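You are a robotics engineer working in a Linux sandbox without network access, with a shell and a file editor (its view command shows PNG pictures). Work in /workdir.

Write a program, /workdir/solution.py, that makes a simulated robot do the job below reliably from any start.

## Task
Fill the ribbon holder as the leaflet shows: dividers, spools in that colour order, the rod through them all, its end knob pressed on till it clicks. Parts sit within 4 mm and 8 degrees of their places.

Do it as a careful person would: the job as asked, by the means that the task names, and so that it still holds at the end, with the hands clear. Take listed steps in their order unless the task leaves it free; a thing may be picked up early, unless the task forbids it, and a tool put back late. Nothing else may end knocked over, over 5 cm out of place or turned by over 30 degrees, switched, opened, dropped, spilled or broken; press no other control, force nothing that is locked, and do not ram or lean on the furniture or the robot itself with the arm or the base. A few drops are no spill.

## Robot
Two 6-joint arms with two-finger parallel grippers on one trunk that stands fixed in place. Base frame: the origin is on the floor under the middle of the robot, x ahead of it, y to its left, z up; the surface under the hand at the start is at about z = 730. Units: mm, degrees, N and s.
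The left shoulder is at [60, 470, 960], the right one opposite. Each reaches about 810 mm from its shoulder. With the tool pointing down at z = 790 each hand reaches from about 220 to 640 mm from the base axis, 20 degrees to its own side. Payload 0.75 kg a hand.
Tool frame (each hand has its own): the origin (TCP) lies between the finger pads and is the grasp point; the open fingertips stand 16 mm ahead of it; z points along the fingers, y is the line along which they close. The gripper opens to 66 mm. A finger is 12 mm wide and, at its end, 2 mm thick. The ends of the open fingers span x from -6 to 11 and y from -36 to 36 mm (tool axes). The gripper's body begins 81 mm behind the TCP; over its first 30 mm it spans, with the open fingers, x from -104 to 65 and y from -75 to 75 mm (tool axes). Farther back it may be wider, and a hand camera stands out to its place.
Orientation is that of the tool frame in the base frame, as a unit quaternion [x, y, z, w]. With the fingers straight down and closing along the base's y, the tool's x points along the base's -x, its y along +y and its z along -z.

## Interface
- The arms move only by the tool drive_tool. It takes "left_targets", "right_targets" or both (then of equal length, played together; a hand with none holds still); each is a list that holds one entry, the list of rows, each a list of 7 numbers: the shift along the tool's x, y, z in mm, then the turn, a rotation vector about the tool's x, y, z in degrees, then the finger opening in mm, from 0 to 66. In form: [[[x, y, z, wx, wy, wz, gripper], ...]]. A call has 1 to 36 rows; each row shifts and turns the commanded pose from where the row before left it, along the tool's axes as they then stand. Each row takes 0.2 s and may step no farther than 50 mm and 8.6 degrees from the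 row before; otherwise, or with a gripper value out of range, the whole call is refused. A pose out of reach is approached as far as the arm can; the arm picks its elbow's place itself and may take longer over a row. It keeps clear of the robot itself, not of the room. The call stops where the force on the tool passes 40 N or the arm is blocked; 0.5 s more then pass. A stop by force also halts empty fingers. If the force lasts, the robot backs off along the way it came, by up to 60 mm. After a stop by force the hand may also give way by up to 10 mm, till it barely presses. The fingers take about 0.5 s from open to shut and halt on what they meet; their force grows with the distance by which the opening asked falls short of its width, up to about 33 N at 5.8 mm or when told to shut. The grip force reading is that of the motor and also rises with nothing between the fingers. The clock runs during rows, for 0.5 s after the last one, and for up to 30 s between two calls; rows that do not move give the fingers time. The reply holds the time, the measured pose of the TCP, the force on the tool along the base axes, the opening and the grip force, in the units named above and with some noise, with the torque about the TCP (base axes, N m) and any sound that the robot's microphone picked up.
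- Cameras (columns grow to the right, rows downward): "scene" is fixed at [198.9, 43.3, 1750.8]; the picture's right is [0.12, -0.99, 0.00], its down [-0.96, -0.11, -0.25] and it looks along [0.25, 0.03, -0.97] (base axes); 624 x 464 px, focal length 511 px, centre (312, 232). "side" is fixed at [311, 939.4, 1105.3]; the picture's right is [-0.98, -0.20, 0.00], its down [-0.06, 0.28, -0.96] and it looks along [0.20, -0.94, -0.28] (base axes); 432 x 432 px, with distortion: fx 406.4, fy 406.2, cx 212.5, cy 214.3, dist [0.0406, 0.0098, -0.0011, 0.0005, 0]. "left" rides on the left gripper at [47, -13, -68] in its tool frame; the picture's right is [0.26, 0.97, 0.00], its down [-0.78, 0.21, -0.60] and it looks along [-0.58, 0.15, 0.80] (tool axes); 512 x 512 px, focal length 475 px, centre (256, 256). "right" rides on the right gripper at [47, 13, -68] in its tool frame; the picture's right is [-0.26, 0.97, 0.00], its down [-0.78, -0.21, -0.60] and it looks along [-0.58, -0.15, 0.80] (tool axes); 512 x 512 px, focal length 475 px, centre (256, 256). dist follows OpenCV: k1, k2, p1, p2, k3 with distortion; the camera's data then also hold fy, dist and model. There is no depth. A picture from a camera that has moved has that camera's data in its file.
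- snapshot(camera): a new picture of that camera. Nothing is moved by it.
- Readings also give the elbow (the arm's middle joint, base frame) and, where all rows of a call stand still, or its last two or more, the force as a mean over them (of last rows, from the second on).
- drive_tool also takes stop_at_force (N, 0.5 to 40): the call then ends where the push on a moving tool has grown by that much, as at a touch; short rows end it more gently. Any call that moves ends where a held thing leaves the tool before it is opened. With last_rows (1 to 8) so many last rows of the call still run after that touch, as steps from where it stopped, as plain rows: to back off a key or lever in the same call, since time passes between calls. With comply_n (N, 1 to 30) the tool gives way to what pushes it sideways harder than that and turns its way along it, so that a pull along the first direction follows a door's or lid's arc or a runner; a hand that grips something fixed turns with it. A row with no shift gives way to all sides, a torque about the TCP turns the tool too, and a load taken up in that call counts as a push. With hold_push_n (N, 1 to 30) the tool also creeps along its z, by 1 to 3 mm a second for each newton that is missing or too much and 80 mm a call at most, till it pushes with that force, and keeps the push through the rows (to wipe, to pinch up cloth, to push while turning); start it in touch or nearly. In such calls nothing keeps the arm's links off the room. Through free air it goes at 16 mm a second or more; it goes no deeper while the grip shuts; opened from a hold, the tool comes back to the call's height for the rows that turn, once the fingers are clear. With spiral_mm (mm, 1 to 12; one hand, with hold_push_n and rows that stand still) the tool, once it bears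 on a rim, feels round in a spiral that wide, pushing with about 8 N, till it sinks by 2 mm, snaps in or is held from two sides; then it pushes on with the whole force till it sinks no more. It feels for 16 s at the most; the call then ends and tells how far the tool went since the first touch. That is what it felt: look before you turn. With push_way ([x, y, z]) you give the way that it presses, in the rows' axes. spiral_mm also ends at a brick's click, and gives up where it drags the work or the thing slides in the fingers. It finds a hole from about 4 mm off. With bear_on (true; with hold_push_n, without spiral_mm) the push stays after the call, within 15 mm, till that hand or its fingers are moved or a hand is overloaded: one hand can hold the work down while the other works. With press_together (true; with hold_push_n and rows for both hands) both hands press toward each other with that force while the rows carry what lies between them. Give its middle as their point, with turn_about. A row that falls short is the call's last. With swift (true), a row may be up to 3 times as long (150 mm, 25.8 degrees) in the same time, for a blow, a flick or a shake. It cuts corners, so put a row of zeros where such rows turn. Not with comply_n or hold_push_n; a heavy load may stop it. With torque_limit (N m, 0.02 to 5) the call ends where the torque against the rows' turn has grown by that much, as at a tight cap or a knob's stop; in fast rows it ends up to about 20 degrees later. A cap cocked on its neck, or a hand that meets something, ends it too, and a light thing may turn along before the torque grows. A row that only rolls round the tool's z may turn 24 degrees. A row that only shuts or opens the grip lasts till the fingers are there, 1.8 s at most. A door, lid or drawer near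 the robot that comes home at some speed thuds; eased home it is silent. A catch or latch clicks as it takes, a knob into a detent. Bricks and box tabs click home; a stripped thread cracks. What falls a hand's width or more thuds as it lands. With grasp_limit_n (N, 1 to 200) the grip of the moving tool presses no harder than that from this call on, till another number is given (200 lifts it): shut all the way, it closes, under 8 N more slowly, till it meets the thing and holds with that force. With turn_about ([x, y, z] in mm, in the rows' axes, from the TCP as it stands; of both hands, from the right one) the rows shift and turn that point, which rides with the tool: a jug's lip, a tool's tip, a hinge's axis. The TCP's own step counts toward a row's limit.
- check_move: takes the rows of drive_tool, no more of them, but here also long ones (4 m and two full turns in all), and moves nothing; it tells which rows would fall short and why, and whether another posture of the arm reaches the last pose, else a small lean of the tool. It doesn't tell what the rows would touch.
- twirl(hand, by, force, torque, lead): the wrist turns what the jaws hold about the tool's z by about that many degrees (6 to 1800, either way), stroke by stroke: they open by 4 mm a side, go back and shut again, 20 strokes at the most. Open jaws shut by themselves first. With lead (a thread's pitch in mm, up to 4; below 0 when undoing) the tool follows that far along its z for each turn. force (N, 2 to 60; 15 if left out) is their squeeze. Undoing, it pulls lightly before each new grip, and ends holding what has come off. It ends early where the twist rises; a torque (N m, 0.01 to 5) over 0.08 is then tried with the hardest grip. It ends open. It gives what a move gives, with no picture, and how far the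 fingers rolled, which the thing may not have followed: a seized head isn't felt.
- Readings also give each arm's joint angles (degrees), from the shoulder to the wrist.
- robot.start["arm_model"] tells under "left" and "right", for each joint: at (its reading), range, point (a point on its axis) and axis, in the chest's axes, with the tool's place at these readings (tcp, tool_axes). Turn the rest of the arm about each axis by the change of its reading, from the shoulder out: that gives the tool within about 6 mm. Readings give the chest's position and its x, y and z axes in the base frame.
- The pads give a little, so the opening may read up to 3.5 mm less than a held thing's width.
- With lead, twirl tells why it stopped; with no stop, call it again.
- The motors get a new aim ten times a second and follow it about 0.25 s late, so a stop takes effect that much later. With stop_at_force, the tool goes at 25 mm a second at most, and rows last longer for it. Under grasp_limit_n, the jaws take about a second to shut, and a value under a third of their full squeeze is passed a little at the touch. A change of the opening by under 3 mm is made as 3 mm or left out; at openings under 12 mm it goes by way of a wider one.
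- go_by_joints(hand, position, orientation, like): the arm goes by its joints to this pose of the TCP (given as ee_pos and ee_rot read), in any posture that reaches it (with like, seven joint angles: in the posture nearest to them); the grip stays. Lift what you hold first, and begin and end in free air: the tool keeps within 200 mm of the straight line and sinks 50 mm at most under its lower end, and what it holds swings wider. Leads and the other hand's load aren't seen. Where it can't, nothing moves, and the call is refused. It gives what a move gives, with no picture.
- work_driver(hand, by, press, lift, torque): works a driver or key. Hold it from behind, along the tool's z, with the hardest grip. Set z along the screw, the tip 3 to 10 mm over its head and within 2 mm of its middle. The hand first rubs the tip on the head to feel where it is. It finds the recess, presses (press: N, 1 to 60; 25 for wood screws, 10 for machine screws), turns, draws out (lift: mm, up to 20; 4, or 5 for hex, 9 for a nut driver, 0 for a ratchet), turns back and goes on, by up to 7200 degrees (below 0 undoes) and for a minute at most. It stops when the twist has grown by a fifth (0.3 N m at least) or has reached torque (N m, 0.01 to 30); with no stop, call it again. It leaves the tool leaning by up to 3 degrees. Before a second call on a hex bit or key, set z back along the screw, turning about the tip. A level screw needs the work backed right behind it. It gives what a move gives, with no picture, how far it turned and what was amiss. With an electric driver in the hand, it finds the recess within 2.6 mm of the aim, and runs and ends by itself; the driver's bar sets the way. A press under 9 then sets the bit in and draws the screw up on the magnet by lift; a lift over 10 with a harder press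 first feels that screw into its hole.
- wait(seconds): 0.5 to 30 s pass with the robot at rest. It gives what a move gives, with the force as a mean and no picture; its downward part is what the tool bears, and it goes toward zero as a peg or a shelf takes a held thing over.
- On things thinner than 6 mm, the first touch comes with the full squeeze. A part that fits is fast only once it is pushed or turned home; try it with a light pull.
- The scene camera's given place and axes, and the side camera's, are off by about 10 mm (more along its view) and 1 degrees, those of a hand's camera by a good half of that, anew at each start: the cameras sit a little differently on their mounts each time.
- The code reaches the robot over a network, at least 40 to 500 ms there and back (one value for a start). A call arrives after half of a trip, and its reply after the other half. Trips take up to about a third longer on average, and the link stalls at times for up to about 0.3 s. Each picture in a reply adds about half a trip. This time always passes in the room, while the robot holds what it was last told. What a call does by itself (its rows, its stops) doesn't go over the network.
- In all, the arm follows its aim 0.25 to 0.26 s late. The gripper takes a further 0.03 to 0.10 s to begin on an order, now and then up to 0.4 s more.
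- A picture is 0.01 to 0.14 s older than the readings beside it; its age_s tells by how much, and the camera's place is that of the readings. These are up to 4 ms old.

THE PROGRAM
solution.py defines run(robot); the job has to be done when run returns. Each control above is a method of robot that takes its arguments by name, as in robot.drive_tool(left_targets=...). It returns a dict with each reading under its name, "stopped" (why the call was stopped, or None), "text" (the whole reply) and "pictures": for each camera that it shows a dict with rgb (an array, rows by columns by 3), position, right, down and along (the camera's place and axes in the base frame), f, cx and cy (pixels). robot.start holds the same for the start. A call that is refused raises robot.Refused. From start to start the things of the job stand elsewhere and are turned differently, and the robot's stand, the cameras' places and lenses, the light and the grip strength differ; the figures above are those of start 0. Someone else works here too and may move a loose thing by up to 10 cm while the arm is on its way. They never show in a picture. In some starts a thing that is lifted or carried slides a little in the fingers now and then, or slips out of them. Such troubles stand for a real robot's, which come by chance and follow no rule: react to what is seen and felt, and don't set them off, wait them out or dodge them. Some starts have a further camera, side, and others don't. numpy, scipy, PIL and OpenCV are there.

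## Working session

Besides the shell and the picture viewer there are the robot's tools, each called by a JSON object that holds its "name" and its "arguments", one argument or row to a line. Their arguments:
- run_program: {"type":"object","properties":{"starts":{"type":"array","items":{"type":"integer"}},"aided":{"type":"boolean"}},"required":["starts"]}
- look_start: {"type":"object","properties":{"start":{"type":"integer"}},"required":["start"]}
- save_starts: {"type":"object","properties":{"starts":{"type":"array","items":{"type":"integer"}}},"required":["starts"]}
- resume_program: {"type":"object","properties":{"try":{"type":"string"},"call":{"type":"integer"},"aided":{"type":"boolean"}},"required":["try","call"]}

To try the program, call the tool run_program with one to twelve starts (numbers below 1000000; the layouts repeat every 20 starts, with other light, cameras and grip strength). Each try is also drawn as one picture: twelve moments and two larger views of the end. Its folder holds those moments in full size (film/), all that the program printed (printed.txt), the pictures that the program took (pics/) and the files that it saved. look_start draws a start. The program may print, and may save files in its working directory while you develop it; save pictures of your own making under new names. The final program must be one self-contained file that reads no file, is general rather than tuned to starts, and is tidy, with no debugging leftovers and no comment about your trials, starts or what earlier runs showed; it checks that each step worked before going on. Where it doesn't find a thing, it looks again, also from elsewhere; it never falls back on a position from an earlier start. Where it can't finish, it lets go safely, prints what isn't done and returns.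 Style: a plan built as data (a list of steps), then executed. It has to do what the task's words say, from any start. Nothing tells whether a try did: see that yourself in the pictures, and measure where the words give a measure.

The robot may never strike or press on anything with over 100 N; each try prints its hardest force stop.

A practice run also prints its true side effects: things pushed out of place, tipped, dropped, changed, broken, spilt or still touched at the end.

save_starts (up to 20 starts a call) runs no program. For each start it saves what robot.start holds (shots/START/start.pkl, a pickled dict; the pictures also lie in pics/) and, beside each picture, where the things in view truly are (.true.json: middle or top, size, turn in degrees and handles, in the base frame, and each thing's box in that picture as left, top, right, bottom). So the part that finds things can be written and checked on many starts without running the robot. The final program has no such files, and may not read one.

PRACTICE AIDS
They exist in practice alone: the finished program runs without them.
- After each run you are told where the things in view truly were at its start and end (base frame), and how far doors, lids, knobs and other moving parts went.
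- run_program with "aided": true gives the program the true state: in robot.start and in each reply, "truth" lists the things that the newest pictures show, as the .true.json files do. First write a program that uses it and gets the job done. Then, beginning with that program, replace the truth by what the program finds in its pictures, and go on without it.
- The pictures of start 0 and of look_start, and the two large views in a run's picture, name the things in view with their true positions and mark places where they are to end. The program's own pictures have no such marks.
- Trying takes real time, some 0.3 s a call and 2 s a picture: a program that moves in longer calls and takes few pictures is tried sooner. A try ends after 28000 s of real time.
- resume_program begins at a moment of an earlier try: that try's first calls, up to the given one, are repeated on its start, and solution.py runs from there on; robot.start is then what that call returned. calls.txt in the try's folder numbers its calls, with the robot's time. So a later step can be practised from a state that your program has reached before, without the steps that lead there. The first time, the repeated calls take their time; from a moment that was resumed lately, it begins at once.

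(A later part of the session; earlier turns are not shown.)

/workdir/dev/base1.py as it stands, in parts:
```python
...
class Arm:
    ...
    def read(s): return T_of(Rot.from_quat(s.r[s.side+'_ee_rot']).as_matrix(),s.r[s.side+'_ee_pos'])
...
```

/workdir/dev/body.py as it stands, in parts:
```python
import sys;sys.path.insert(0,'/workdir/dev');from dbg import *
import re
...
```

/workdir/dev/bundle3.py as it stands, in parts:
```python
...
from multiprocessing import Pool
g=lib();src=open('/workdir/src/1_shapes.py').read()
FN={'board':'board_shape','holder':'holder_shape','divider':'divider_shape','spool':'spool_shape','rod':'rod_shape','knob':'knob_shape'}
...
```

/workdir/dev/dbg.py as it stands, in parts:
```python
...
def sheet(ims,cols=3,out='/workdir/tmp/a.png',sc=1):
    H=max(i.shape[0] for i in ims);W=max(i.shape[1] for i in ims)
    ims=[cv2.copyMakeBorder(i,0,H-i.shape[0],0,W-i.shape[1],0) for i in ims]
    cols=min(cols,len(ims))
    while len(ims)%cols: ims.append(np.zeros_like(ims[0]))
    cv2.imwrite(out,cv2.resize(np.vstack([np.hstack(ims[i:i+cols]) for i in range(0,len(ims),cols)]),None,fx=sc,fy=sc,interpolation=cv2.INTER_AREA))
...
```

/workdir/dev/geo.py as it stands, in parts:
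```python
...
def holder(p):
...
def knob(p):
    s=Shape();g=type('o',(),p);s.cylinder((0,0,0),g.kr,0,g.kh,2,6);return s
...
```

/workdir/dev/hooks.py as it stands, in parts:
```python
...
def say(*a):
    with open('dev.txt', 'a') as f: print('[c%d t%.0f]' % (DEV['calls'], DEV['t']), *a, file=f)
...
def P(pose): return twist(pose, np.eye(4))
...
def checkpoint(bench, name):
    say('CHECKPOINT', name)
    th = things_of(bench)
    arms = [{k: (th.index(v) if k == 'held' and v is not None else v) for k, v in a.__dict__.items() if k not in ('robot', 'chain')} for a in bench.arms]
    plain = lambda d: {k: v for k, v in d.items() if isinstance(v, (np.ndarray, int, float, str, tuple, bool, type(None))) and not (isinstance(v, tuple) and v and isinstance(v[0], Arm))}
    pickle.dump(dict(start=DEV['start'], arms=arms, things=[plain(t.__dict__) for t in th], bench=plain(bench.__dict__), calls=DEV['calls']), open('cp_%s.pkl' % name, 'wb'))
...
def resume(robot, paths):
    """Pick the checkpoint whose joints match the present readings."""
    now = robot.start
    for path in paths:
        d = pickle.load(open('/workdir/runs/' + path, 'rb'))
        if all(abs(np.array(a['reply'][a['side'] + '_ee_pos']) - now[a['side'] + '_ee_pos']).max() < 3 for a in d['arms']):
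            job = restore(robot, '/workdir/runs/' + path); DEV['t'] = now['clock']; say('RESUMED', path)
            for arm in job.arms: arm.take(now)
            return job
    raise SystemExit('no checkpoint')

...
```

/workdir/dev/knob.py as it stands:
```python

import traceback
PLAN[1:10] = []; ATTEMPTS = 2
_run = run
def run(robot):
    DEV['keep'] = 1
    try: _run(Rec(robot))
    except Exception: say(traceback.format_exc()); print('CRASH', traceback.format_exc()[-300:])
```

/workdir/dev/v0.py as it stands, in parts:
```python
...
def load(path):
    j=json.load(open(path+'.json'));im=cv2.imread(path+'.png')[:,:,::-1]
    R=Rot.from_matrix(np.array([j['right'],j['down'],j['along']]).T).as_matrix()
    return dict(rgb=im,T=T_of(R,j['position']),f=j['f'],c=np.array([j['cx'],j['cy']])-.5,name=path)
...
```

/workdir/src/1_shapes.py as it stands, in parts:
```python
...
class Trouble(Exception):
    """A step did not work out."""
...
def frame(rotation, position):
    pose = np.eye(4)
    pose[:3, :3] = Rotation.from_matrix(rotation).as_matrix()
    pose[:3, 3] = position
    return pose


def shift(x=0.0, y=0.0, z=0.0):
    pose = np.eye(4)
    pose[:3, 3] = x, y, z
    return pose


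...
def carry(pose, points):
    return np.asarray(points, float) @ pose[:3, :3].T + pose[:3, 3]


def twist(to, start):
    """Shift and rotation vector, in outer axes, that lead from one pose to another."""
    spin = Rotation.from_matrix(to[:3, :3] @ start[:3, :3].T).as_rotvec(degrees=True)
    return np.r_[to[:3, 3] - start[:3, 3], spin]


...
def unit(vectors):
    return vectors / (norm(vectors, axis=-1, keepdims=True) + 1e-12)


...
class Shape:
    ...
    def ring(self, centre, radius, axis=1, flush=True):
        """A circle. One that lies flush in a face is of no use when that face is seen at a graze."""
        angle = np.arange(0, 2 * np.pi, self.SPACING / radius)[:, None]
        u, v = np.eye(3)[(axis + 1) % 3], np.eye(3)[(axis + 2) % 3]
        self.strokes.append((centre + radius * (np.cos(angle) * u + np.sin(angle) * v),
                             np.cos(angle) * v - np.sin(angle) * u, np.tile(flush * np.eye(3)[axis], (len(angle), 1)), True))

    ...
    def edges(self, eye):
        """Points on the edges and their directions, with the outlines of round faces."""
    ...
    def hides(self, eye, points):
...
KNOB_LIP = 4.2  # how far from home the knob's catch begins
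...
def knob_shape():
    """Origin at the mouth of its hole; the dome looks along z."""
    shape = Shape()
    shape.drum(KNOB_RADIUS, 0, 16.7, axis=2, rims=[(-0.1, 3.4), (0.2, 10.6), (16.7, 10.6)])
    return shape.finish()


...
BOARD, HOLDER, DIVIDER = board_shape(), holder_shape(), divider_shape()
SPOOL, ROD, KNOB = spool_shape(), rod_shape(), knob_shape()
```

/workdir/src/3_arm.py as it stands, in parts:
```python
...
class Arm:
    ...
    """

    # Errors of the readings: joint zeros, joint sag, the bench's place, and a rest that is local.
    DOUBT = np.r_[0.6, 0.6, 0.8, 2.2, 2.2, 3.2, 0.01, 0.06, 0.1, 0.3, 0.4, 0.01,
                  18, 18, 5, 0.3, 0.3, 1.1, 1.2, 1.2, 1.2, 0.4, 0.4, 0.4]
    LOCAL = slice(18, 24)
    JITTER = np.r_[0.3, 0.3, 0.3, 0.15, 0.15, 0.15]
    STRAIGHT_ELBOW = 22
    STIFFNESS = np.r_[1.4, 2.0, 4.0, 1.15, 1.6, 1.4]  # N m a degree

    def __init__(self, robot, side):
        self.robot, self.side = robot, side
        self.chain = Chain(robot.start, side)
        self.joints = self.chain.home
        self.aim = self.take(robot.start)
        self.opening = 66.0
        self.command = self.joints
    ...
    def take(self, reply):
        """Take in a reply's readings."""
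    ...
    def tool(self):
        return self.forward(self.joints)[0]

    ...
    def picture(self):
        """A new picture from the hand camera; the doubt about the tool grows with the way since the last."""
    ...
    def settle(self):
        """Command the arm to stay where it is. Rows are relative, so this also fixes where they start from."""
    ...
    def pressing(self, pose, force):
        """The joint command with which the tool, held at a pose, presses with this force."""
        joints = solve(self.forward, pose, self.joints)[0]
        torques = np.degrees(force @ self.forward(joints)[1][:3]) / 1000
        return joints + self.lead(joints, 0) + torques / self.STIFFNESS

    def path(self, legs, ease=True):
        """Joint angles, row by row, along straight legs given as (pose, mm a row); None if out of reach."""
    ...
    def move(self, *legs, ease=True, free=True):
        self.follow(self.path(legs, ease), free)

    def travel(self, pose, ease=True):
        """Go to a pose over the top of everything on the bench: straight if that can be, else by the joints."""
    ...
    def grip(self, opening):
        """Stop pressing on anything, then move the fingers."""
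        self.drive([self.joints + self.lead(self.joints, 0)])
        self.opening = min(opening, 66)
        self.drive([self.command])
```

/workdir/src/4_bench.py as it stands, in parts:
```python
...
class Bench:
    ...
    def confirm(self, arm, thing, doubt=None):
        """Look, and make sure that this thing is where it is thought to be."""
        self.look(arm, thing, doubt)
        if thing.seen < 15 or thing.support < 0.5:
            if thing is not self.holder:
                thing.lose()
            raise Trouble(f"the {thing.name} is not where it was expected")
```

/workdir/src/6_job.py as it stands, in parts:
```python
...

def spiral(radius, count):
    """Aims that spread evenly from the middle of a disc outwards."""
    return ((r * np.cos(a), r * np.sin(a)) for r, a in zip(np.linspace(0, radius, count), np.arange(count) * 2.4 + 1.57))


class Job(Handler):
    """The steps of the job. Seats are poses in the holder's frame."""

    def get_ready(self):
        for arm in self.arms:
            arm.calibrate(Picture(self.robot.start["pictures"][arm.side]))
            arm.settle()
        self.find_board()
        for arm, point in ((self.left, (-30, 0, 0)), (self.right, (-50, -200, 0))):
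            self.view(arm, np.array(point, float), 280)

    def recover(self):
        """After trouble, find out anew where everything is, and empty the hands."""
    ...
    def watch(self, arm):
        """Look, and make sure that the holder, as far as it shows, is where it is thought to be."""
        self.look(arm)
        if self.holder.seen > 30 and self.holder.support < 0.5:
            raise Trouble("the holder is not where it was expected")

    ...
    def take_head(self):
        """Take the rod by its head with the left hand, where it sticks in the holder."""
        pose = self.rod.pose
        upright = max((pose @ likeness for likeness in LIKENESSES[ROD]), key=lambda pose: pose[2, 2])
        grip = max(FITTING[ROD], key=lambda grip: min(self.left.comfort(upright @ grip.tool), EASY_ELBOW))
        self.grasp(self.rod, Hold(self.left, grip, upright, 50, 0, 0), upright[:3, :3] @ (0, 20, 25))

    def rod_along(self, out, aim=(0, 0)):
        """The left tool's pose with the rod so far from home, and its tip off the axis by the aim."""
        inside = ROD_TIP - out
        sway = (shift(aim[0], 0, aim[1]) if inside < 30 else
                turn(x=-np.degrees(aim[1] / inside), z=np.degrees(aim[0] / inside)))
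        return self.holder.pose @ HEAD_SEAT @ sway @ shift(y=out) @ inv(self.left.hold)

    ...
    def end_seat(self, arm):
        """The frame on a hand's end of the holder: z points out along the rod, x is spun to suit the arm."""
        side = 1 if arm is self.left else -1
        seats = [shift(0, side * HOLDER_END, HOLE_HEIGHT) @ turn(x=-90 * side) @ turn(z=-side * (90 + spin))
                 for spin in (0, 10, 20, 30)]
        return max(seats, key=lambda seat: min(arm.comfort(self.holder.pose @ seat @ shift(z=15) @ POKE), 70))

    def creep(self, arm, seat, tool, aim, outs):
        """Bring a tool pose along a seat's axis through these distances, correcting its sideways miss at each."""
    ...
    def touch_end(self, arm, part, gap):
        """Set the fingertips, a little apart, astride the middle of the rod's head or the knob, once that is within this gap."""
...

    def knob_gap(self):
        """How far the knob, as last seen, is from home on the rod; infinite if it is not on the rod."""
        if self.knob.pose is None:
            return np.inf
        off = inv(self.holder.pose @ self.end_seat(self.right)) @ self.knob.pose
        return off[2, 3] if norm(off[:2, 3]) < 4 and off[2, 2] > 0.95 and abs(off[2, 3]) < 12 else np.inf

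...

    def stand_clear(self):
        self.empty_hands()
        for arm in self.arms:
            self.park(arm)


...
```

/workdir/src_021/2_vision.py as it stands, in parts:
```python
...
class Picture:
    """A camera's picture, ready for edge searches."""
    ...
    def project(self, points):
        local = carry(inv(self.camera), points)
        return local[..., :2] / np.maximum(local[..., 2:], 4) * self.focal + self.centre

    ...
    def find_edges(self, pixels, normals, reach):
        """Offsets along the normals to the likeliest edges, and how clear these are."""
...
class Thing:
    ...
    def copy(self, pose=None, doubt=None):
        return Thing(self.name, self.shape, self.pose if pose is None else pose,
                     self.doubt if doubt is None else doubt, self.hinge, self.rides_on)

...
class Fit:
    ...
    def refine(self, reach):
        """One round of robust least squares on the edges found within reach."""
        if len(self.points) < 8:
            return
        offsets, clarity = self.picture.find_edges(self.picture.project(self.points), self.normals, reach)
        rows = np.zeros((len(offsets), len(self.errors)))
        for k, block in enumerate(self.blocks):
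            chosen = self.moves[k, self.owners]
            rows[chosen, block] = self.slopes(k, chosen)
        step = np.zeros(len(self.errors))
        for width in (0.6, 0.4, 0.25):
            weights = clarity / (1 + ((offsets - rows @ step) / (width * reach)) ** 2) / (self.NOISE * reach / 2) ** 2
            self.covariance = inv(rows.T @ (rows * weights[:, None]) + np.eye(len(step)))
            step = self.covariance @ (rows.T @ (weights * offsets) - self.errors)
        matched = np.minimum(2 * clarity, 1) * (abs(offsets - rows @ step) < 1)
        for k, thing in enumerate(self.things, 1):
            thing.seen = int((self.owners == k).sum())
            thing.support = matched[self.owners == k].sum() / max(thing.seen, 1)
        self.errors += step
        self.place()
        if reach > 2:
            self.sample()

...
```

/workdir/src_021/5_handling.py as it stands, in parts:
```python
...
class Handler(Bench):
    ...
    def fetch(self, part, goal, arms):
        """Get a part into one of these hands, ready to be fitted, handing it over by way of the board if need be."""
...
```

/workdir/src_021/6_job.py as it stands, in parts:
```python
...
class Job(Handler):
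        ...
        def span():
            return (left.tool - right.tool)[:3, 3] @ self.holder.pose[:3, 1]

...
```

```bash
cd /workdir; cat dev/dbg.py; grep -h "knob:" runs/023*/dev.txt runs/025*/dev.txt | sed -E 's/dtool \[[^]]*\]//' | cut -c1-150 | awk '{print}' | grep -E "knob:[0-9]+/0\.[0-6]" | head -30; grep -n "TROUBLE" runs/025_start12/dev.txt
```

```text
import sys,os,glob,pickle,json,time
import numpy as np
def lib(*parts):
    g={'__name__':'lib'}
    for f in sorted(glob.glob('/workdir/src/*.py')):
        if not parts or os.path.basename(f)[0] in parts: exec(compile(open(f).read(),f,'exec'),g)
    return g
import cv2
np.set_printoptions(suppress=True,linewidth=200,precision=2)
def show(fit,up=True,sc=1,label=''):
    p=fit.picture;p.camera=fit.camera
    im=cv2.resize((255*(p.rgb[:,:,::-1]/255)**.75).astype(np.uint8),None,fx=sc,fy=sc,interpolation=cv2.INTER_CUBIC)
    if len(fit.points):
        px=p.project(fit.points);off,w=p.find_edges(px,fit.normals,3)
        for q,a,o in zip(px,w,off):
            cv2.circle(im,tuple(((q+.5)*sc*16-8).astype(int)),14,(255,0,0) if a<.2 else (0,255,0) if abs(o)<1 else (0,0,255),-1,cv2.LINE_AA,4)
    im=im[::-1,::-1].copy() if up else im
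    cv2.putText(im,label,(3,14),0,.5,(0,255,255),1);return im
def sheet(ims,cols=3,out='/workdir/tmp/a.png',sc=1):
    H=max(i.shape[0] for i in ims);W=max(i.shape[1] for i in ims)
    ims=[cv2.copyMakeBorder(i,0,H-i.shape[0],0,W-i.shape[1],0) for i in ims]
    cols=min(cols,len(ims))
    while len(ims)%cols: ims.append(np.zeros_like(ims[0]))
    cv2.imwrite(out,cv2.resize(np.vstack([np.hstack(ims[i:i+cols]) for i in range(0,len(ims),cols)]),None,fx=sc,fy=sc,interpolation=cv2.INTER_AREA))
COL=[(255,0,0),(0,140,255),(0,170,0),(0,0,255),(200,0,200),(60,60,60),(200,200,0),(0,200,200)]
def plot(ys,title='',x=None,W=700,H=330,names=None,lim=None,lines=True):
    ys=np.array(ys,float);ys=ys[:,None] if ys.ndim==1 else ys
    x=np.arange(len(ys)) if x is None else np.array(x,float)
    im=np.full((H,W,3),255,np.uint8);lo,hi=lim or (np.nanmin(ys),np.nanmax(ys));hi+=1e-6
    X=lambda v:int(45+(W-55)*(v-x.min())/(np.ptp(x)+1e-9));Y=lambda v:int(H-18-(H-42)*(v-lo)/(hi-lo))
    st=[s for s in(.01,.02,.05,.1,.2,.5,1,2,5,10,20,50,100,1000) if (hi-lo)/s<10][0]
    for v in np.arange(np.ceil(lo/st)*st,hi,st): cv2.line(im,(45,Y(v)),(W,Y(v)),(215,215,215));cv2.putText(im,'%.2f'%v,(0,Y(v)+4),0,.4,(0,0,0))
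    for v in np.linspace(x.min(),x.max(),6): cv2.putText(im,'%.1f'%v,(X(v)-15,H-3),0,.4,(0,0,0))
    for j in range(ys.shape[1]):
        p=[(X(a),Y(b)) for a,b in zip(x,ys[:,j]) if np.isfinite(b)]
        if lines: cv2.polylines(im,[np.array(p)],False,COL[j%8],1,cv2.LINE_AA)
        for q in p: cv2.circle(im,q,2,COL[j%8],-1)
        cv2.putText(im,(names or [str(k+1) for k in range(9)])[j],(W-330+45*j,14),0,.5,COL[j%8],2)
    cv2.putText(im,title,(50,14),0,.5,(0,0,0),1);return im
[c178 t299]   look r n368 sup0.70  board:182/0.75 holder:112/0.85 green:21/1.00 knob:53/0.09 
[c81 t115]   look l n269 sup0.73  board:84/1.00 holder:65/0.70 rod:45/0.62 knob:75/0.53 
[c225 t346]   look r n468 sup0.71  board:157/0.81 holder:129/0.72 red:29/0.59 green:96/0.90 knob:57/0.15 
[c252 t404]   look r n695 sup0.78  board:192/0.97 holder:337/0.72 red:16/0.86 rod:80/0.89 knob:62/0.42 
[c81 t116]   look l n272 sup0.75  board:75/1.00 holder:74/0.81 rod:48/0.63 knob:75/0.53 
[c99 t152]   look r n426 sup0.90  board:227/0.91 red:109/0.99 green:44/0.91 knob:46/0.61 
[c101 t155]   look r n296 sup0.75  board:188/0.83 red:40/0.87 knob:68/0.44 
[c114 t195]   look r n279 sup0.90  board:155/0.96 red:65/0.97 green:12/0.76 knob:47/0.62 
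[c116 t198]   look r n238 sup0.78  board:145/0.81 red:33/1.00 knob:60/0.58 
[c185 t292]   look r n325 sup0.86  board:138/0.97 holder:136/0.83 knob:51/0.65 
72:[c101 t155] TROUBLE press the knob on till it clicks the knob is not where it was expected
128:[c185 t292] TROUBLE press the knob on till it clicks the knob did not click home
```

```bash
cd /workdir; cat > dev/kn1.py <<'EOF'
import sys; sys.path.insert(0,'/workdir/dev'); from dbg import *
g=lib(); globals().update({k:v for k,v in g.items() if k!='__name__'})
SH=dict(board=BOARD,holder=HOLDER,rod=ROD,knob=KNOB)
ims=[]
for f in sys.argv[1:]:
    d=pickle.load(open('/workdir/runs/'+f+'.pkl','rb')); p=Picture(d['shot'])
    for fit in d['fits']:
        for name,pose,seen,sup in fit['things']:
            if name=='knob' and seen>10:
                p.camera=fit['camera']; eye=p.camera[:3,3]
                pts,_=KNOB.edges(carry(inv(pose),eye)); pts=pts[~KNOB.hides(carry(inv(pose),eye),pts)]
                px=p.project(carry(pose,pts)); c=p.project(carry(pose,KNOB.middle)).round().astype(int); R=100; sc=3
                im=cv2.copyMakeBorder((255*(p.rgb[:,:,::-1]/255)**.6).astype(np.uint8),R,R,R,R,0)[c[1]:c[1]+2*R,c[0]:c[0]+2*R]
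                im=cv2.resize(im,None,fx=sc,fy=sc,interpolation=cv2.INTER_CUBIC)
                for q in px-c+R: cv2.circle(im,tuple(((q+.5)*sc*16-8).astype(int)),14,(0,0,255),-1,cv2.LINE_AA,4)
                im=im[::-1,::-1].copy(); cv2.putText(im,'%s %.2f z%.0f'%(f[-12:],sup,carry(inv(p.camera),carry(pose,KNOB.middle))[2]),(3,14),0,.5,(0,255,255),1); ims.append(im)
sheet(ims,3)
EOF
python3 dev/kn1.py 025_start12/k099 025_start12/k101 025_start12/k114 025_start12/k116 025_start12/k185 026_start14/k156; ls runs/025_start12/k* | wc -l
```

```text
53
```

View /workdir/tmp/a.png

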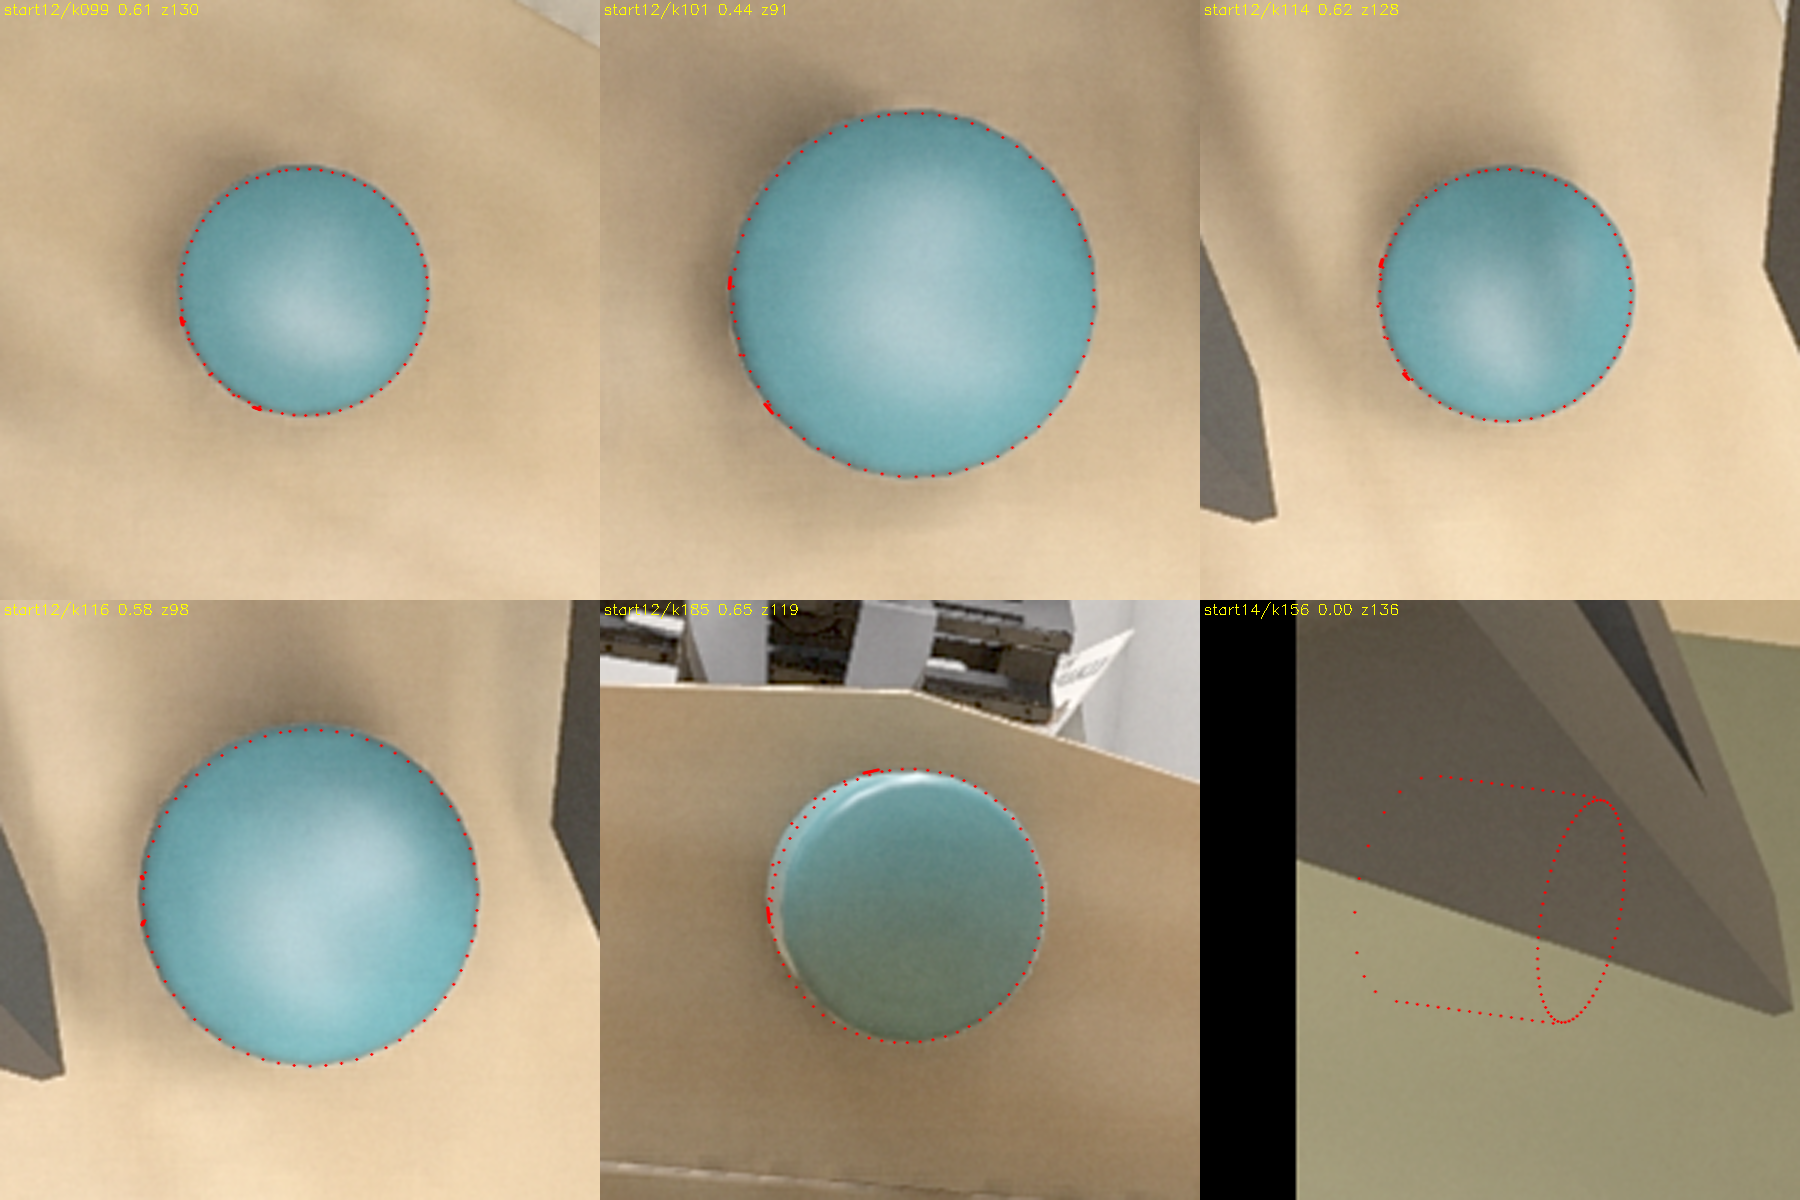

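```bash
cd /workdir; cat > dev/kn2.py <<'EOF'
import sys; sys.path.insert(0,'/workdir/dev'); from dbg import *
g=lib(); globals().update({k:v for k,v in g.items() if k!='__name__'})
for f in sorted(glob.glob('/workdir/runs/02[35]*/k*.pkl')):
    d=pickle.load(open(f,'rb')); p=None
    for fit in d['fits']:
        for name,pose,seen,sup in fit['things']:
            if name=='knob' and seen>25 and pose[2,2]>.95 and len(fit['things'])>1:
                p=p or Picture(d['shot']); p.camera=fit['camera']; eye=carry(inv(pose),p.camera[:3,3])
                ang=np.degrees(np.arctan2(norm(eye[:2]),eye[2]-17))
                if ang>14: continue
                a=np.arange(60)*np.pi/30; ring=lambda r:p.project(carry(pose,np.c_[r*np.cos(a),r*np.sin(a),0*a+16.7]))
                px=ring(10.6); n=ring(11.6)-px; s=norm(n,axis=1); off,w=p.find_edges(px,unit(n),4)
                print(f[14:],'%.2f ang %.0f z %.0f  dr %.2f'%(sup,ang,eye[2],np.average(off/s,weights=w+1e-6)))
EOF
python3 dev/kn2.py
```

```text
023_start10/k081.pkl 1.00 ang 6 z 143  dr 0.14
023_start10/k083.pkl 0.93 ang 10 z 103  dr 0.03
023_start10/k237.pkl 1.00 ang 5 z 158  dr 0.07
023_start10/k239.pkl 1.00 ang 5 z 156  dr 0.03
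023_start10/k241.pkl 1.00 ang 5 z 158  dr 0.01
023_start10/k243.pkl 1.00 ang 5 z 157  dr 0.03
023_start10/k245.pkl 1.00 ang 5 z 158  dr 0.02
023_start10/k256.pkl 1.00 ang 4 z 155  dr 0.01
023_start10/k258.pkl 1.00 ang 4 z 154  dr -0.00
023_start10/k260.pkl 1.00 ang 4 z 155  dr -0.00
023_start10/k262.pkl 1.00 ang 4 z 156  dr -0.00
023_start10/k264.pkl 1.00 ang 4 z 157  dr 0.00
023_start10/k275.pkl 1.00 ang 4 z 165  dr 0.02
023_start10/k277.pkl 1.00 ang 4 z 162  dr 0.00
023_start10/k279.pkl 1.00 ang 4 z 163  dr 0.00
023_start10/k281.pkl 1.00 ang 5 z 163  dr 0.00
023_start10/k283.pkl 1.00 ang 4 z 165  dr 0.01
023_start10/k293.pkl 1.00 ang 5 z 152  dr 0.01
023_start10/k295.pkl 0.98 ang 6 z 115  dr -0.00
023_start10/k297.pkl 0.98 ang 6 z 113  dr 0.01
023_start10/k299.pkl 0.96 ang 8 z 113  dr 0.00
023_start10/k301.pkl 0.97 ang 7 z 112  dr 0.01
023_start12/k098.pkl 0.74 ang 4 z 154  dr 0.24
023_start12/k100.pkl 0.82 ang 4 z 153  dr 0.24
023_start12/k102.pkl 0.79 ang 3 z 157  dr 0.25
023_start12/k104.pkl 0.87 ang 4 z 157  dr 0.24
023_start12/k106.pkl 0.87 ang 4 z 156  dr 0.25
023_start12/k120.pkl 0.95 ang 5 z 150  dr 0.01
023_start12/k122.pkl 0.98 ang 4 z 148  dr 0.01
023_start12/k124.pkl 0.98 ang 5 z 149  dr 0.01
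023_start12/k126.pkl 0.90 ang 5 z 149  dr -0.02
023_start12/k128.pkl 1.00 ang 4 z 152  dr 0.00
023_start12/k141.pkl 1.00 ang 3 z 144  dr 0.01
023_start12/k143.pkl 1.00 ang 4 z 143  dr -0.00
023_start12/k145.pkl 1.00 ang 4 z 143  dr -0.00
023_start12/k147.pkl 1.00 ang 4 z 142  dr -0.00
023_start12/k149.pkl 1.00 ang 4 z 142  dr -0.00
023_start12/k165.pkl 1.00 ang 5 z 151  dr 0.01
023_start12/k167.pkl 1.00 ang 5 z 147  dr -0.00
023_start12/k169.pkl 0.95 ang 5 z 147  dr 0.00
023_start12/k171.pkl 0.98 ang 6 z 148  dr -0.00
023_start12/k173.pkl 0.95 ang 5 z 148  dr -0.01
023_start12/k185.pkl 0.98 ang 5 z 149  dr 0.01
023_start12/k187.pkl 0.98 ang 6 z 146  dr 0.01
023_start12/k189.pkl 0.98 ang 5 z 146  dr 0.02
023_start12/k191.pkl 0.98 ang 5 z 146  dr -0.00
023_start12/k193.pkl 1.00 ang 5 z 147  dr 0.01
023_start12/k206.pkl 0.98 ang 4 z 145  dr 0.01
023_start12/k208.pkl 1.00 ang 5 z 142  dr 0.00
023_start12/k210.pkl 0.98 ang 4 z 144  dr 0.00
023_start12/k212.pkl 1.00 ang 4 z 144  dr 0.00
023_start12/k214.pkl 1.00 ang 4 z 143  dr -0.00
023_start14/k082.pkl 0.95 ang 6 z 163  dr 0.20
023_start14/k084.pkl 0.95 ang 6 z 163  dr 0.18
023_start14/k086.pkl 0.95 ang 6 z 164  dr 0.18
023_start14/k088.pkl 1.00 ang 6 z 164  dr 0.15
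023_start14/k090.pkl 1.00 ang 6 z 164  dr 0.14
023_start14/k105.pkl 1.00 ang 5 z 153  dr 0.01
023_start14/k107.pkl 1.00 ang 4 z 153  dr 0.00
023_start14/k109.pkl 1.00 ang 5 z 152  dr 0.00
023_start14/k111.pkl 1.00 ang 5 z 154  dr 0.00
023_start14/k113.pkl 1.00 ang 4 z 153  dr -0.00
023_start14/k126.pkl 1.00 ang 5 z 164  dr 0.20
023_start14/k128.pkl 0.95 ang 5 z 163  dr 0.17
023_start14/k130.pkl 1.00 ang 5 z 164  dr 0.17
023_start14/k132.pkl 1.00 ang 5 z 165  dr 0.17
023_start14/k134.pkl 0.97 ang 5 z 167  dr 0.18
023_start14/k150.pkl 1.00 ang 4 z 166  dr 0.02
023_start14/k152.pkl 1.00 ang 4 z 164  dr 0.01
023_start14/k154.pkl 1.00 ang 4 z 166  dr 0.00
023_start14/k156.pkl 1.00 ang 3 z 165  dr 0.01
023_start14/k158.pkl 1.00 ang 4 z 166  dr 0.01
023_start14/k173.pkl 1.00 ang 4 z 163  dr 0.01
023_start14/k175.pkl 1.00 ang 5 z 162  dr 0.00
023_start14/k177.pkl 1.00 ang 4 z 163  dr 0.00
023_start14/k179.pkl 1.00 ang 4 z 164  dr 0.00
023_start14/k181.pkl 1.00 ang 4 z 165  dr 0.00
023_start14/k196.pkl 1.00 ang 4 z 157  dr 0.01
023_start14/k198.pkl 1.00 ang 4 z 156  dr 0.00
023_start14/k200.pkl 1.00 ang 4 z 155  dr 0.00
023_start14/k202.pkl 1.00 ang 4 z 157  dr -0.00
023_start14/k204.pkl 1.00 ang 4 z 155  dr 0.00
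023_start6/k078.pkl 1.00 ang 3 z 142  dr 0.11
023_start6/k080.pkl 1.00 ang 6 z 99  dr -0.00
023_start6/k082.pkl 1.00 ang 6 z 98  dr -0.00
023_start6/k263.pkl 1.00 ang 4 z 163  dr 0.01
023_start6/k265.pkl 1.00 ang 3 z 159  dr -0.00
023_start6/k267.pkl 1.00 ang 3 z 162  dr -0.00
023_start6/k269.pkl 1.00 ang 3 z 162  dr -0.00
023_start6/k271.pkl 0.99 ang 3 z 161  dr -0.00
023_start6/k288.pkl 1.00 ang 1 z 155  dr 0.01
023_start6/k290.pkl 1.00 ang 2 z 153  dr -0.00
023_start6/k292.pkl 1.00 ang 2 z 155  dr 0.00
023_start6/k294.pkl 1.00 ang 2 z 155  dr 0.00
023_start6/k296.pkl 1.00 ang 2 z 155  dr 0.00
025_start12/k099.pkl 0.61 ang 6 z 139  dr 0.24
025_start12/k101.pkl 0.44 ang 8 z 99  dr 0.18
025_start12/k114.pkl 0.62 ang 6 z 136  dr 0.24
025_start12/k116.pkl 0.58 ang 6 z 106  dr 0.16
025_start12/k118.pkl 0.75 ang 7 z 96  dr 0.07
025_start14/k083.pkl 0.86 ang 7 z 152  dr 0.11
025_start14/k085.pkl 0.98 ang 7 z 110  dr 0.02
025_start6/k078.pkl 1.00 ang 3 z 141  dr 0.10
025_start6/k080.pkl 0.98 ang 6 z 99  dr -0.00
```

```bash
cd /workdir; python3 - <<'EOF'
import re
p='src/1_shapes.py'; s=open(p).read()
s=s.replace("rims=[(-0.1, 3.4), (0.2, 10.6), (16.7, 10.6)]","rims=[(-0.1, 3.4), (0.2, 10.7), (16.7, 10.72)]")
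open(p,'w').write(s)
p='src/2_vision.py'; s=open(p).read()
s=s.replace("""        matched = np.minimum(2 * clarity, 1) * (abs(offsets - rows @ step) < 1)
""","""        leeway = np.clip(0.33 * self.picture.focal[0] / norm(self.points - self.camera[:3, 3], axis=1), 1, 1.7)
        matched = np.minimum(2 * clarity, 1) * (abs(offsets - rows @ step) < leeway)
""")
open(p,'w').write(s)
p='src/3_arm.py'; s=open(p).read()
s=s.replace("np.r_[1.4, 2.0, 4.0, 1.15, 1.6, 1.4]","np.r_[1.2, 3.0, 4.4, 1.3, 1.6, 1.4]")
open(p,'w').write(s)
p='src/6_job.py'; s=open(p).read()
a=s.index("    def knob_gap(self):"); b=s.index("    def stand_clear(self):")
s=s[:a]+'''    def knob_on_rod(self):
        """Whether the knob, as last seen, is on the rod's tip."""
        if self.knob.pose is None:
            return False
        off = inv(self.holder.pose @ self.end_seat(self.right)) @ self.knob.pose
        return norm(off[:2, 3]) < 4 and off[2, 2] > 0.95 and abs(off[2, 3]) < 12

    def fit_knob(self):
        """Press knob and rod together in the grips that put them on or, if they slid in those, with the fingertips."""
        try:
            if self.knob_on_rod():
                self.touch_end(self.left, self.rod, 0.5)
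                self.touch_end(self.right, self.knob, KNOB_LIP)
            else:
                self.start_knob()
            checkpoint(self, 'started')  #dev
            self.knob.rides_on = self.holder.name
            self.clicked = self.press() or self.clicked
        finally:
            self.leave_ends()
        self.right.grip(66)
        self.knob.pose = self.holder.pose @ self.end_seat(self.right) @ shift(z=2)
        self.confirm(self.right, self.knob, (1, 2, 1, 1, 0, 1))
        say('SEATED knob', P(inv(self.holder.pose @ self.end_seat(self.right)) @ self.knob.pose), self.knob.seen, self.knob.support, 'holder', P(self.holder.pose))  #dev
        if not self.clicked:
            raise Trouble("the knob did not click")

    def leave_ends(self):
        """Let go of the rod and of the knob on it, and draw the hands back along the rod."""
        for arm in self.arms:
            if arm.held and arm.held.rides_on:
                arm.held = None
                arm.grip(arm.width + 14)
        for arm in self.arms:
            seat = self.holder.pose @ self.end_seat(arm)
            if norm(arm.tool[:3, 3] - seat[:3, 3]) < 50:
                arm.move((shift(*25 * seat[:3, 2]) @ arm.tool, 5), free=False)

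    def start_knob(self):
        """Slip the knob over the rod's tip, while the left hand keeps the rod home."""
        left, right, seat = self.left, self.right, self.end_seat(self.right)

        def along(out):
            return self.holder.pose @ seat @ shift(z=out) @ inv(right.hold)

        self.clicked = False
        self.fetch(self.knob, self.holder.pose @ seat, [right])
        right.travel(shift(z=25) @ along(50))
        self.watch(right)
        right.move((along(30), 8))
        self.take_head()
        checkpoint(self, 'both')  #dev
        for aim in spiral(3, 10):
            left.move((self.rod_along(-1), 3), free=False)
            backing = left.tool
            out = self.creep(right, seat, lambda: inv(right.hold), aim, (26, 23, 20, 17, 14.5, KNOB_LIP))
            left.take(right.reply)
            out -= twist(backing, left.tool)[:3] @ self.holder.pose[:3, 1]
            say('  KNOB', np.array(aim), 'out %.1f' % out, twist(left.tool, backing))  #dev
            if out < 9:
                return
            right.move((along(29), 4), free=False)
        raise Trouble("the knob does not go onto the rod")

    def press(self):
        """Press the hands toward each other along the rod, in ever harder pulses; tells whether the knob clicked."""
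        axis = self.holder.pose[:3, 1]
        self.push([arm.tool for arm in self.arms], [2, 4, 4])
        anchors = [arm.tool for arm in self.arms]
        for force in PULSES:
            ramp = np.linspace(3, force, force // 10 + 2).tolist()
            clicked = "snap" in self.push(anchors, ramp[1:] + 3 * [force] + ramp[::-1])
            drifts = np.array([twist(arm.tool, anchor)[:3] for arm, anchor in zip(self.arms, anchors)])
            say('  PRESS', force, clicked, *[twist(arm.tool, anchor) for arm, anchor in zip(self.arms, anchors)], 'closed %.1f' % ((drifts[1] - drifts[0]) @ axis), self.left.force, self.right.force)  #dev
            after_pulse(self, anchors)  #dev
            if clicked or norm(drifts, axis=1).max() > 6:
                break
        return clicked

    def push(self, poses, forces):
        """Let both hands press inward along the rod with these forces, a row each; returns what was heard.

        Sounds between two calls are not reported, so a pulse has to begin and end within one.
        """
        axis = self.holder.pose[:3, 1]
        rows = [[], []]
        for force in forces:
            steps = [arm.rows([arm.pressing(pose, way * force * axis)]) for arm, pose, way in zip(self.arms, poses, (-1, 1))]
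            for own, step in zip(rows, steps):
                own += step + [[0] * 6 + step[-1][6:]] * (max(map(len, steps)) - len(step))
        reply = self.robot.drive_tool(left_targets=rows[:1], right_targets=rows[1:])
        for arm in self.arms:
            arm.take(reply)
            if reply["stopped"]:
                arm.settle()
        return str(reply.get("heard", ""))

'''+s[b:]
s=s.replace('''

def spiral(''','''PULSES = (11, 14, 17, 20, 23, 26, 29, 32, 35, 38)  # N


def spiral(''',1)
s=s.replace('''    """The steps of the job. Seats are poses in the holder's frame."""
''','''    """The steps of the job. Seats are poses in the holder's frame."""

    clicked = False
''')
open(p,'w').write(s)
EOF
cat >> dev/hooks.py <<'EOF'
def after_pulse(job, anchors): pass
EOF
cat > dev/pull.py <<'EOF'

def after_pulse(job, anchors):
    if not job.right.held or getattr(job, 'pulls', 0) not in (0, 2) and 'snap' not in str(job.left.reply.get('heard')): job.pulls = getattr(job, 'pulls', 0) + 1; return
    job.pulls = getattr(job, 'pulls', 0) + 1
    axis = job.holder.pose[:3, 1]; span = lambda: (job.left.tool - job.right.tool)[:3, 3] @ axis
    s0 = span(); job.push([a.tool for a in job.arms], [0, -0.8, -1.6, -1.6]); say('  PULL opened %.1f' % (span() - s0))
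    job.push(anchors, [0, 1, 2, 3]); say('  back %.1f' % (span() - s0))
EOF
head -12 src/6_job.py; dev/b.sh dev/pull.py dev/knob.py
```

```text
# ------------------------------------------------------------------ the job

HEAD_SEAT = shift(0, HOLDER_END, HOLE_HEIGHT)
POKE = turn(y=35) @ DOWN @ shift(x=5, z=-FINGER_END)  # the tool with the corner of its fingertips on a face that looks along z
PULSES = (11, 14, 17, 20, 23, 26, 29, 32, 35, 38)  # N


def spiral(radius, count):
    """Aims that spread evenly from the middle of a disc outwards."""
    return ((r * np.cos(a), r * np.sin(a)) for r, a in zip(np.linspace(0, radius, count), np.arange(count) * 2.4 + 1.57))

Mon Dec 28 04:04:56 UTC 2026
```

{"name": "run_program", "arguments": {
  "starts": [14,4,1,6],
  "aided": true
}}

```text
start 14: the program ran to its end; ended at 227 s after 133 calls; force stops 0; side effects: none; picture: runs/029_start14/film.png
truly, at the start (base frame, mm): ribbon spool middle [330.0, -125.0, 765.0], turned 0.0 degrees; ribbon spool middle [330.0, -281.0, 765.0], turned 0.0 degrees; ribbon spool middle [330.0, -229.0, 765.0], turned 0.0 degrees; ribbon spool middle [330.0, -73.0, 765.0], turned 0.0 degrees; ribbon spool middle [330.0, -177.0, 765.0], turned 0.0 degrees; divider middle [480.0, -168.0, 759.0], turned -90.0 degrees; divider middle [480.0, -208.0, 759.0], turned -90.0 degrees; divider middle [480.0, -248.0, 759.0], turned -90.0 degrees; divider middle [480.0, -288.0, 759.0], turned -90.0 degrees; spool rod middle [310.0, 224.0, 757.0], turned -179.0 degrees; end knob middle [320.0, 21.0, 748.0], turned 38.0 degrees; ribbon holder middle [440.0, 22.0, 767.0], turned -90.0 degrees; ribbon work board middle [400.0, 22.0, 744.0], turned -90.0 degrees; ribbon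 holder leaflet middle [741.0, 42.0, 863.0], turned -97.0 degrees
truly, at the end (base frame, mm): ribbon spool middle [330.0, -125.0, 766.0], turned 0.0 degrees; ribbon spool middle [330.0, -281.0, 766.0], turned 0.0 degrees; ribbon spool middle [330.0, -229.0, 766.0], turned 0.0 degrees; ribbon spool middle [330.0, -73.0, 766.0], turned 0.0 degrees; ribbon spool middle [330.0, -177.0, 766.0], turned 0.0 degrees; divider middle [480.0, -168.0, 759.0], turned -90.0 degrees; divider middle [480.0, -208.0, 759.0], turned -90.0 degrees; divider middle [480.0, -248.0, 759.0], turned -90.0 degrees; divider middle [480.0, -288.0, 759.0], turned -90.0 degrees; spool rod middle [441.0, 27.0, 774.0], turned -165.0 degrees; end knob middle [439.0, -63.0, 774.0], turned 179.0 degrees; leaf pane middle [396.0, 508.0, 739.0], turned 0.0 degrees; leaf pane middle [502.0, 496.0, 739.0], turned 144.0 degrees; leaf pane middle [621.0, 512.0, 740.0], turned 86.0 degrees
The ribbon holder is filled.

start 4: the program ran to its end; ended at 228 s after 151 calls; force stops 0; side effects: none; picture: runs/029_start4/film.png
truly, at the start (base frame, mm): ribbon spool middle [430.0, -25.0, 765.0], turned 0.0 degrees; ribbon spool middle [430.0, -181.0, 765.0], turned 0.0 degrees; ribbon spool middle [430.0, -129.0, 765.0], turned 0.0 degrees; ribbon spool middle [430.0, 27.0, 765.0], turned 0.0 degrees; ribbon spool middle [430.0, -77.0, 765.0], turned 0.0 degrees; divider middle [580.0, -68.0, 759.0], turned -90.0 degrees; divider middle [580.0, -108.0, 759.0], turned -90.0 degrees; divider middle [580.0, -148.0, 759.0], turned -90.0 degrees; divider middle [580.0, -188.0, 759.0], turned -90.0 degrees; spool rod middle [410.0, 324.0, 757.0], turned -179.0 degrees; end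 knob middle [432.0, 172.0, 748.0], turned -152.0 degrees; ribbon work board middle [500.0, 122.0, 744.0], turned -90.0 degrees; ribbon holder middle [540.0, 122.0, 767.0], turned -90.0 degrees
truly, at the end (base frame, mm): ribbon spool middle [430.0, -25.0, 766.0], turned 0.0 degrees; ribbon spool middle [430.0, -181.0, 766.0], turned 0.0 degrees; ribbon spool middle [430.0, -129.0, 766.0], turned 0.0 degrees; ribbon spool middle [430.0, 27.0, 766.0], turned 0.0 degrees; ribbon spool middle [430.0, -77.0, 766.0], turned 0.0 degrees; divider middle [580.0, -68.0, 759.0], turned -90.0 degrees; divider middle [580.0, -108.0, 759.0], turned -90.0 degrees; divider middle [580.0, -148.0, 759.0], turned -90.0 degrees; divider middle [580.0, -188.0, 759.0], turned -90.0 degrees; spool rod middle [549.0, 121.0, 774.0], turned -168.0 degrees; end knob middle [542.0, 32.0, 774.0], turned 176.0 degrees; leaf pane middle [496.0, 608.0, 739.0], turned 0.0 degrees; leaf pane middle [494.0, 692.0, 739.0], turned -94.0 degrees; leaf pane middle [602.0, 596.0, 739.0], turned 144.0 degrees; leaf pane middle [595.0, 674.0, 739.0], turned 38.0 degrees
The ribbon holder is filled.

start 1: the program ran to its end; ended at 289 s after 173 calls; force stops 0; side effects: none; picture: runs/029_start1/film.png
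truly, at the start (base frame, mm): ribbon spool middle [330.0, 25.0, 765.0], turned 0.0 degrees; ribbon spool middle [330.0, -131.0, 765.0], turned 0.0 degrees; ribbon spool middle [330.0, -79.0, 765.0], turned 0.0 degrees; ribbon spool middle [330.0, 77.0, 765.0], turned 0.0 degrees; ribbon spool middle [330.0, -27.0, 765.0], turned 0.0 degrees; divider middle [480.0, -18.0, 759.0], turned -90.0 degrees; divider middle [480.0, -58.0, 759.0], turned -90.0 degrees; divider middle [480.0, -98.0, 759.0], turned -90.0 degrees; divider middle [480.0, -138.0, 759.0], turned -90.0 degrees; spool rod middle [310.0, 374.0, 757.0], turned -179.0 degrees; end knob middle [325.0, 231.0, 748.0], turned 84.0 degrees; ribbon holder middle [440.0, 172.0, 767.0], turned -90.0 degrees; ribbon work board middle [400.0, 172.0, 744.0], turned -90.0 degrees; ribbon holder leaflet middle [722.0, 95.0, 863.0], turned -88.0 degrees
truly, at the end (base frame, mm): ribbon spool middle [330.0, 25.0, 765.0], turned 0.0 degrees; ribbon spool middle [330.0, -131.0, 765.0], turned 0.0 degrees; ribbon spool middle [330.0, -79.0, 765.0], turned 0.0 degrees; ribbon spool middle [330.0, 77.0, 765.0], turned 0.0 degrees; ribbon spool middle [330.0, -27.0, 765.0], turned 0.0 degrees; divider middle [480.0, -18.0, 759.0], turned -90.0 degrees; divider middle [480.0, -58.0, 759.0], turned -90.0 degrees; divider middle [480.0, -98.0, 759.0], turned -90.0 degrees; divider middle [480.0, -138.0, 759.0], turned -90.0 degrees; spool rod middle [440.0, 174.0, 774.0], turned -164.0 degrees; end knob middle [440.0, 84.0, 774.0], turned -180.0 degrees; leaf pane middle [396.0, 658.0, 739.0], turned 0.0 degrees; leaf pane middle [394.0, 742.0, 739.0], turned -94.0 degrees; leaf pane middle [502.0, 646.0, 739.0],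 turned 144.0 degrees; leaf pane middle [495.0, 724.0, 739.0], turned 38.0 degrees; ribbon work board middle [400.0, 172.0, 744.0], turned -90.0 degrees
The ribbon holder is filled.

start 6: the program ran to its end; ended at 220 s after 151 calls; force stops 0; side effects: none; picture: runs/029_start6/film.png
truly, at the start (base frame, mm): ribbon spool middle [380.0, -75.0, 765.0], turned 0.0 degrees; ribbon spool middle [380.0, -231.0, 765.0], turned 0.0 degrees; ribbon spool middle [380.0, -179.0, 765.0], turned 0.0 degrees; ribbon spool middle [380.0, -23.0, 765.0], turned 0.0 degrees; ribbon spool middle [380.0, -127.0, 765.0], turned 0.0 degrees; divider middle [530.0, -118.0, 759.0], turned -90.0 degrees; divider middle [530.0, -158.0, 759.0], turned -90.0 degrees; divider middle [530.0, -198.0, 759.0], turned -90.0 degrees; divider middle [530.0, -238.0, 759.0], turned -90.0 degrees; spool rod middle [360.0, 274.0, 757.0], turned -179.0 degrees; end knob middle [350.0, 47.0, 748.0], turned 52.0 degrees; ribbon work board middle [450.0, 72.0, 744.0], turned -90.0 degrees; ribbon holder middle [490.0, 72.0, 767.0], turned -90.0 degrees
truly, at the end (base frame, mm): ribbon spool middle [380.0, -75.0, 765.0], turned 0.0 degrees; ribbon spool middle [380.0, -231.0, 765.0], turned 0.0 degrees; ribbon spool middle [380.0, -179.0, 765.0], turned 0.0 degrees; ribbon spool middle [380.0, -23.0, 765.0], turned 0.0 degrees; ribbon spool middle [380.0, -127.0, 765.0], turned 0.0 degrees; divider middle [530.0, -118.0, 759.0], turned -90.0 degrees; divider middle [530.0, -158.0, 759.0], turned -90.0 degrees; divider middle [530.0, -198.0, 759.0], turned -90.0 degrees; divider middle [530.0, -238.0, 759.0], turned -90.0 degrees; spool rod middle [489.0, 76.0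, 774.0], turned -163.0 degrees; end knob middle [490.0, -13.0, 774.0], turned 1.0 degrees; leaf pane middle [446.0, 558.0, 739.0], turned 0.0 degrees; leaf pane middle [444.0, 642.0, 739.0], turned -94.0 degrees; leaf pane middle [552.0, 546.0, 739.0], turned 144.0 degrees; leaf pane middle [545.0, 624.0, 739.0], turned 38.0 degrees
truly, parts that move: card mailer right inner wall turns from 90 (shut) to 0 (open) degrees: 0 at the start, 0 to 0 on the way, 0 at the end
The ribbon holder is filled.
```

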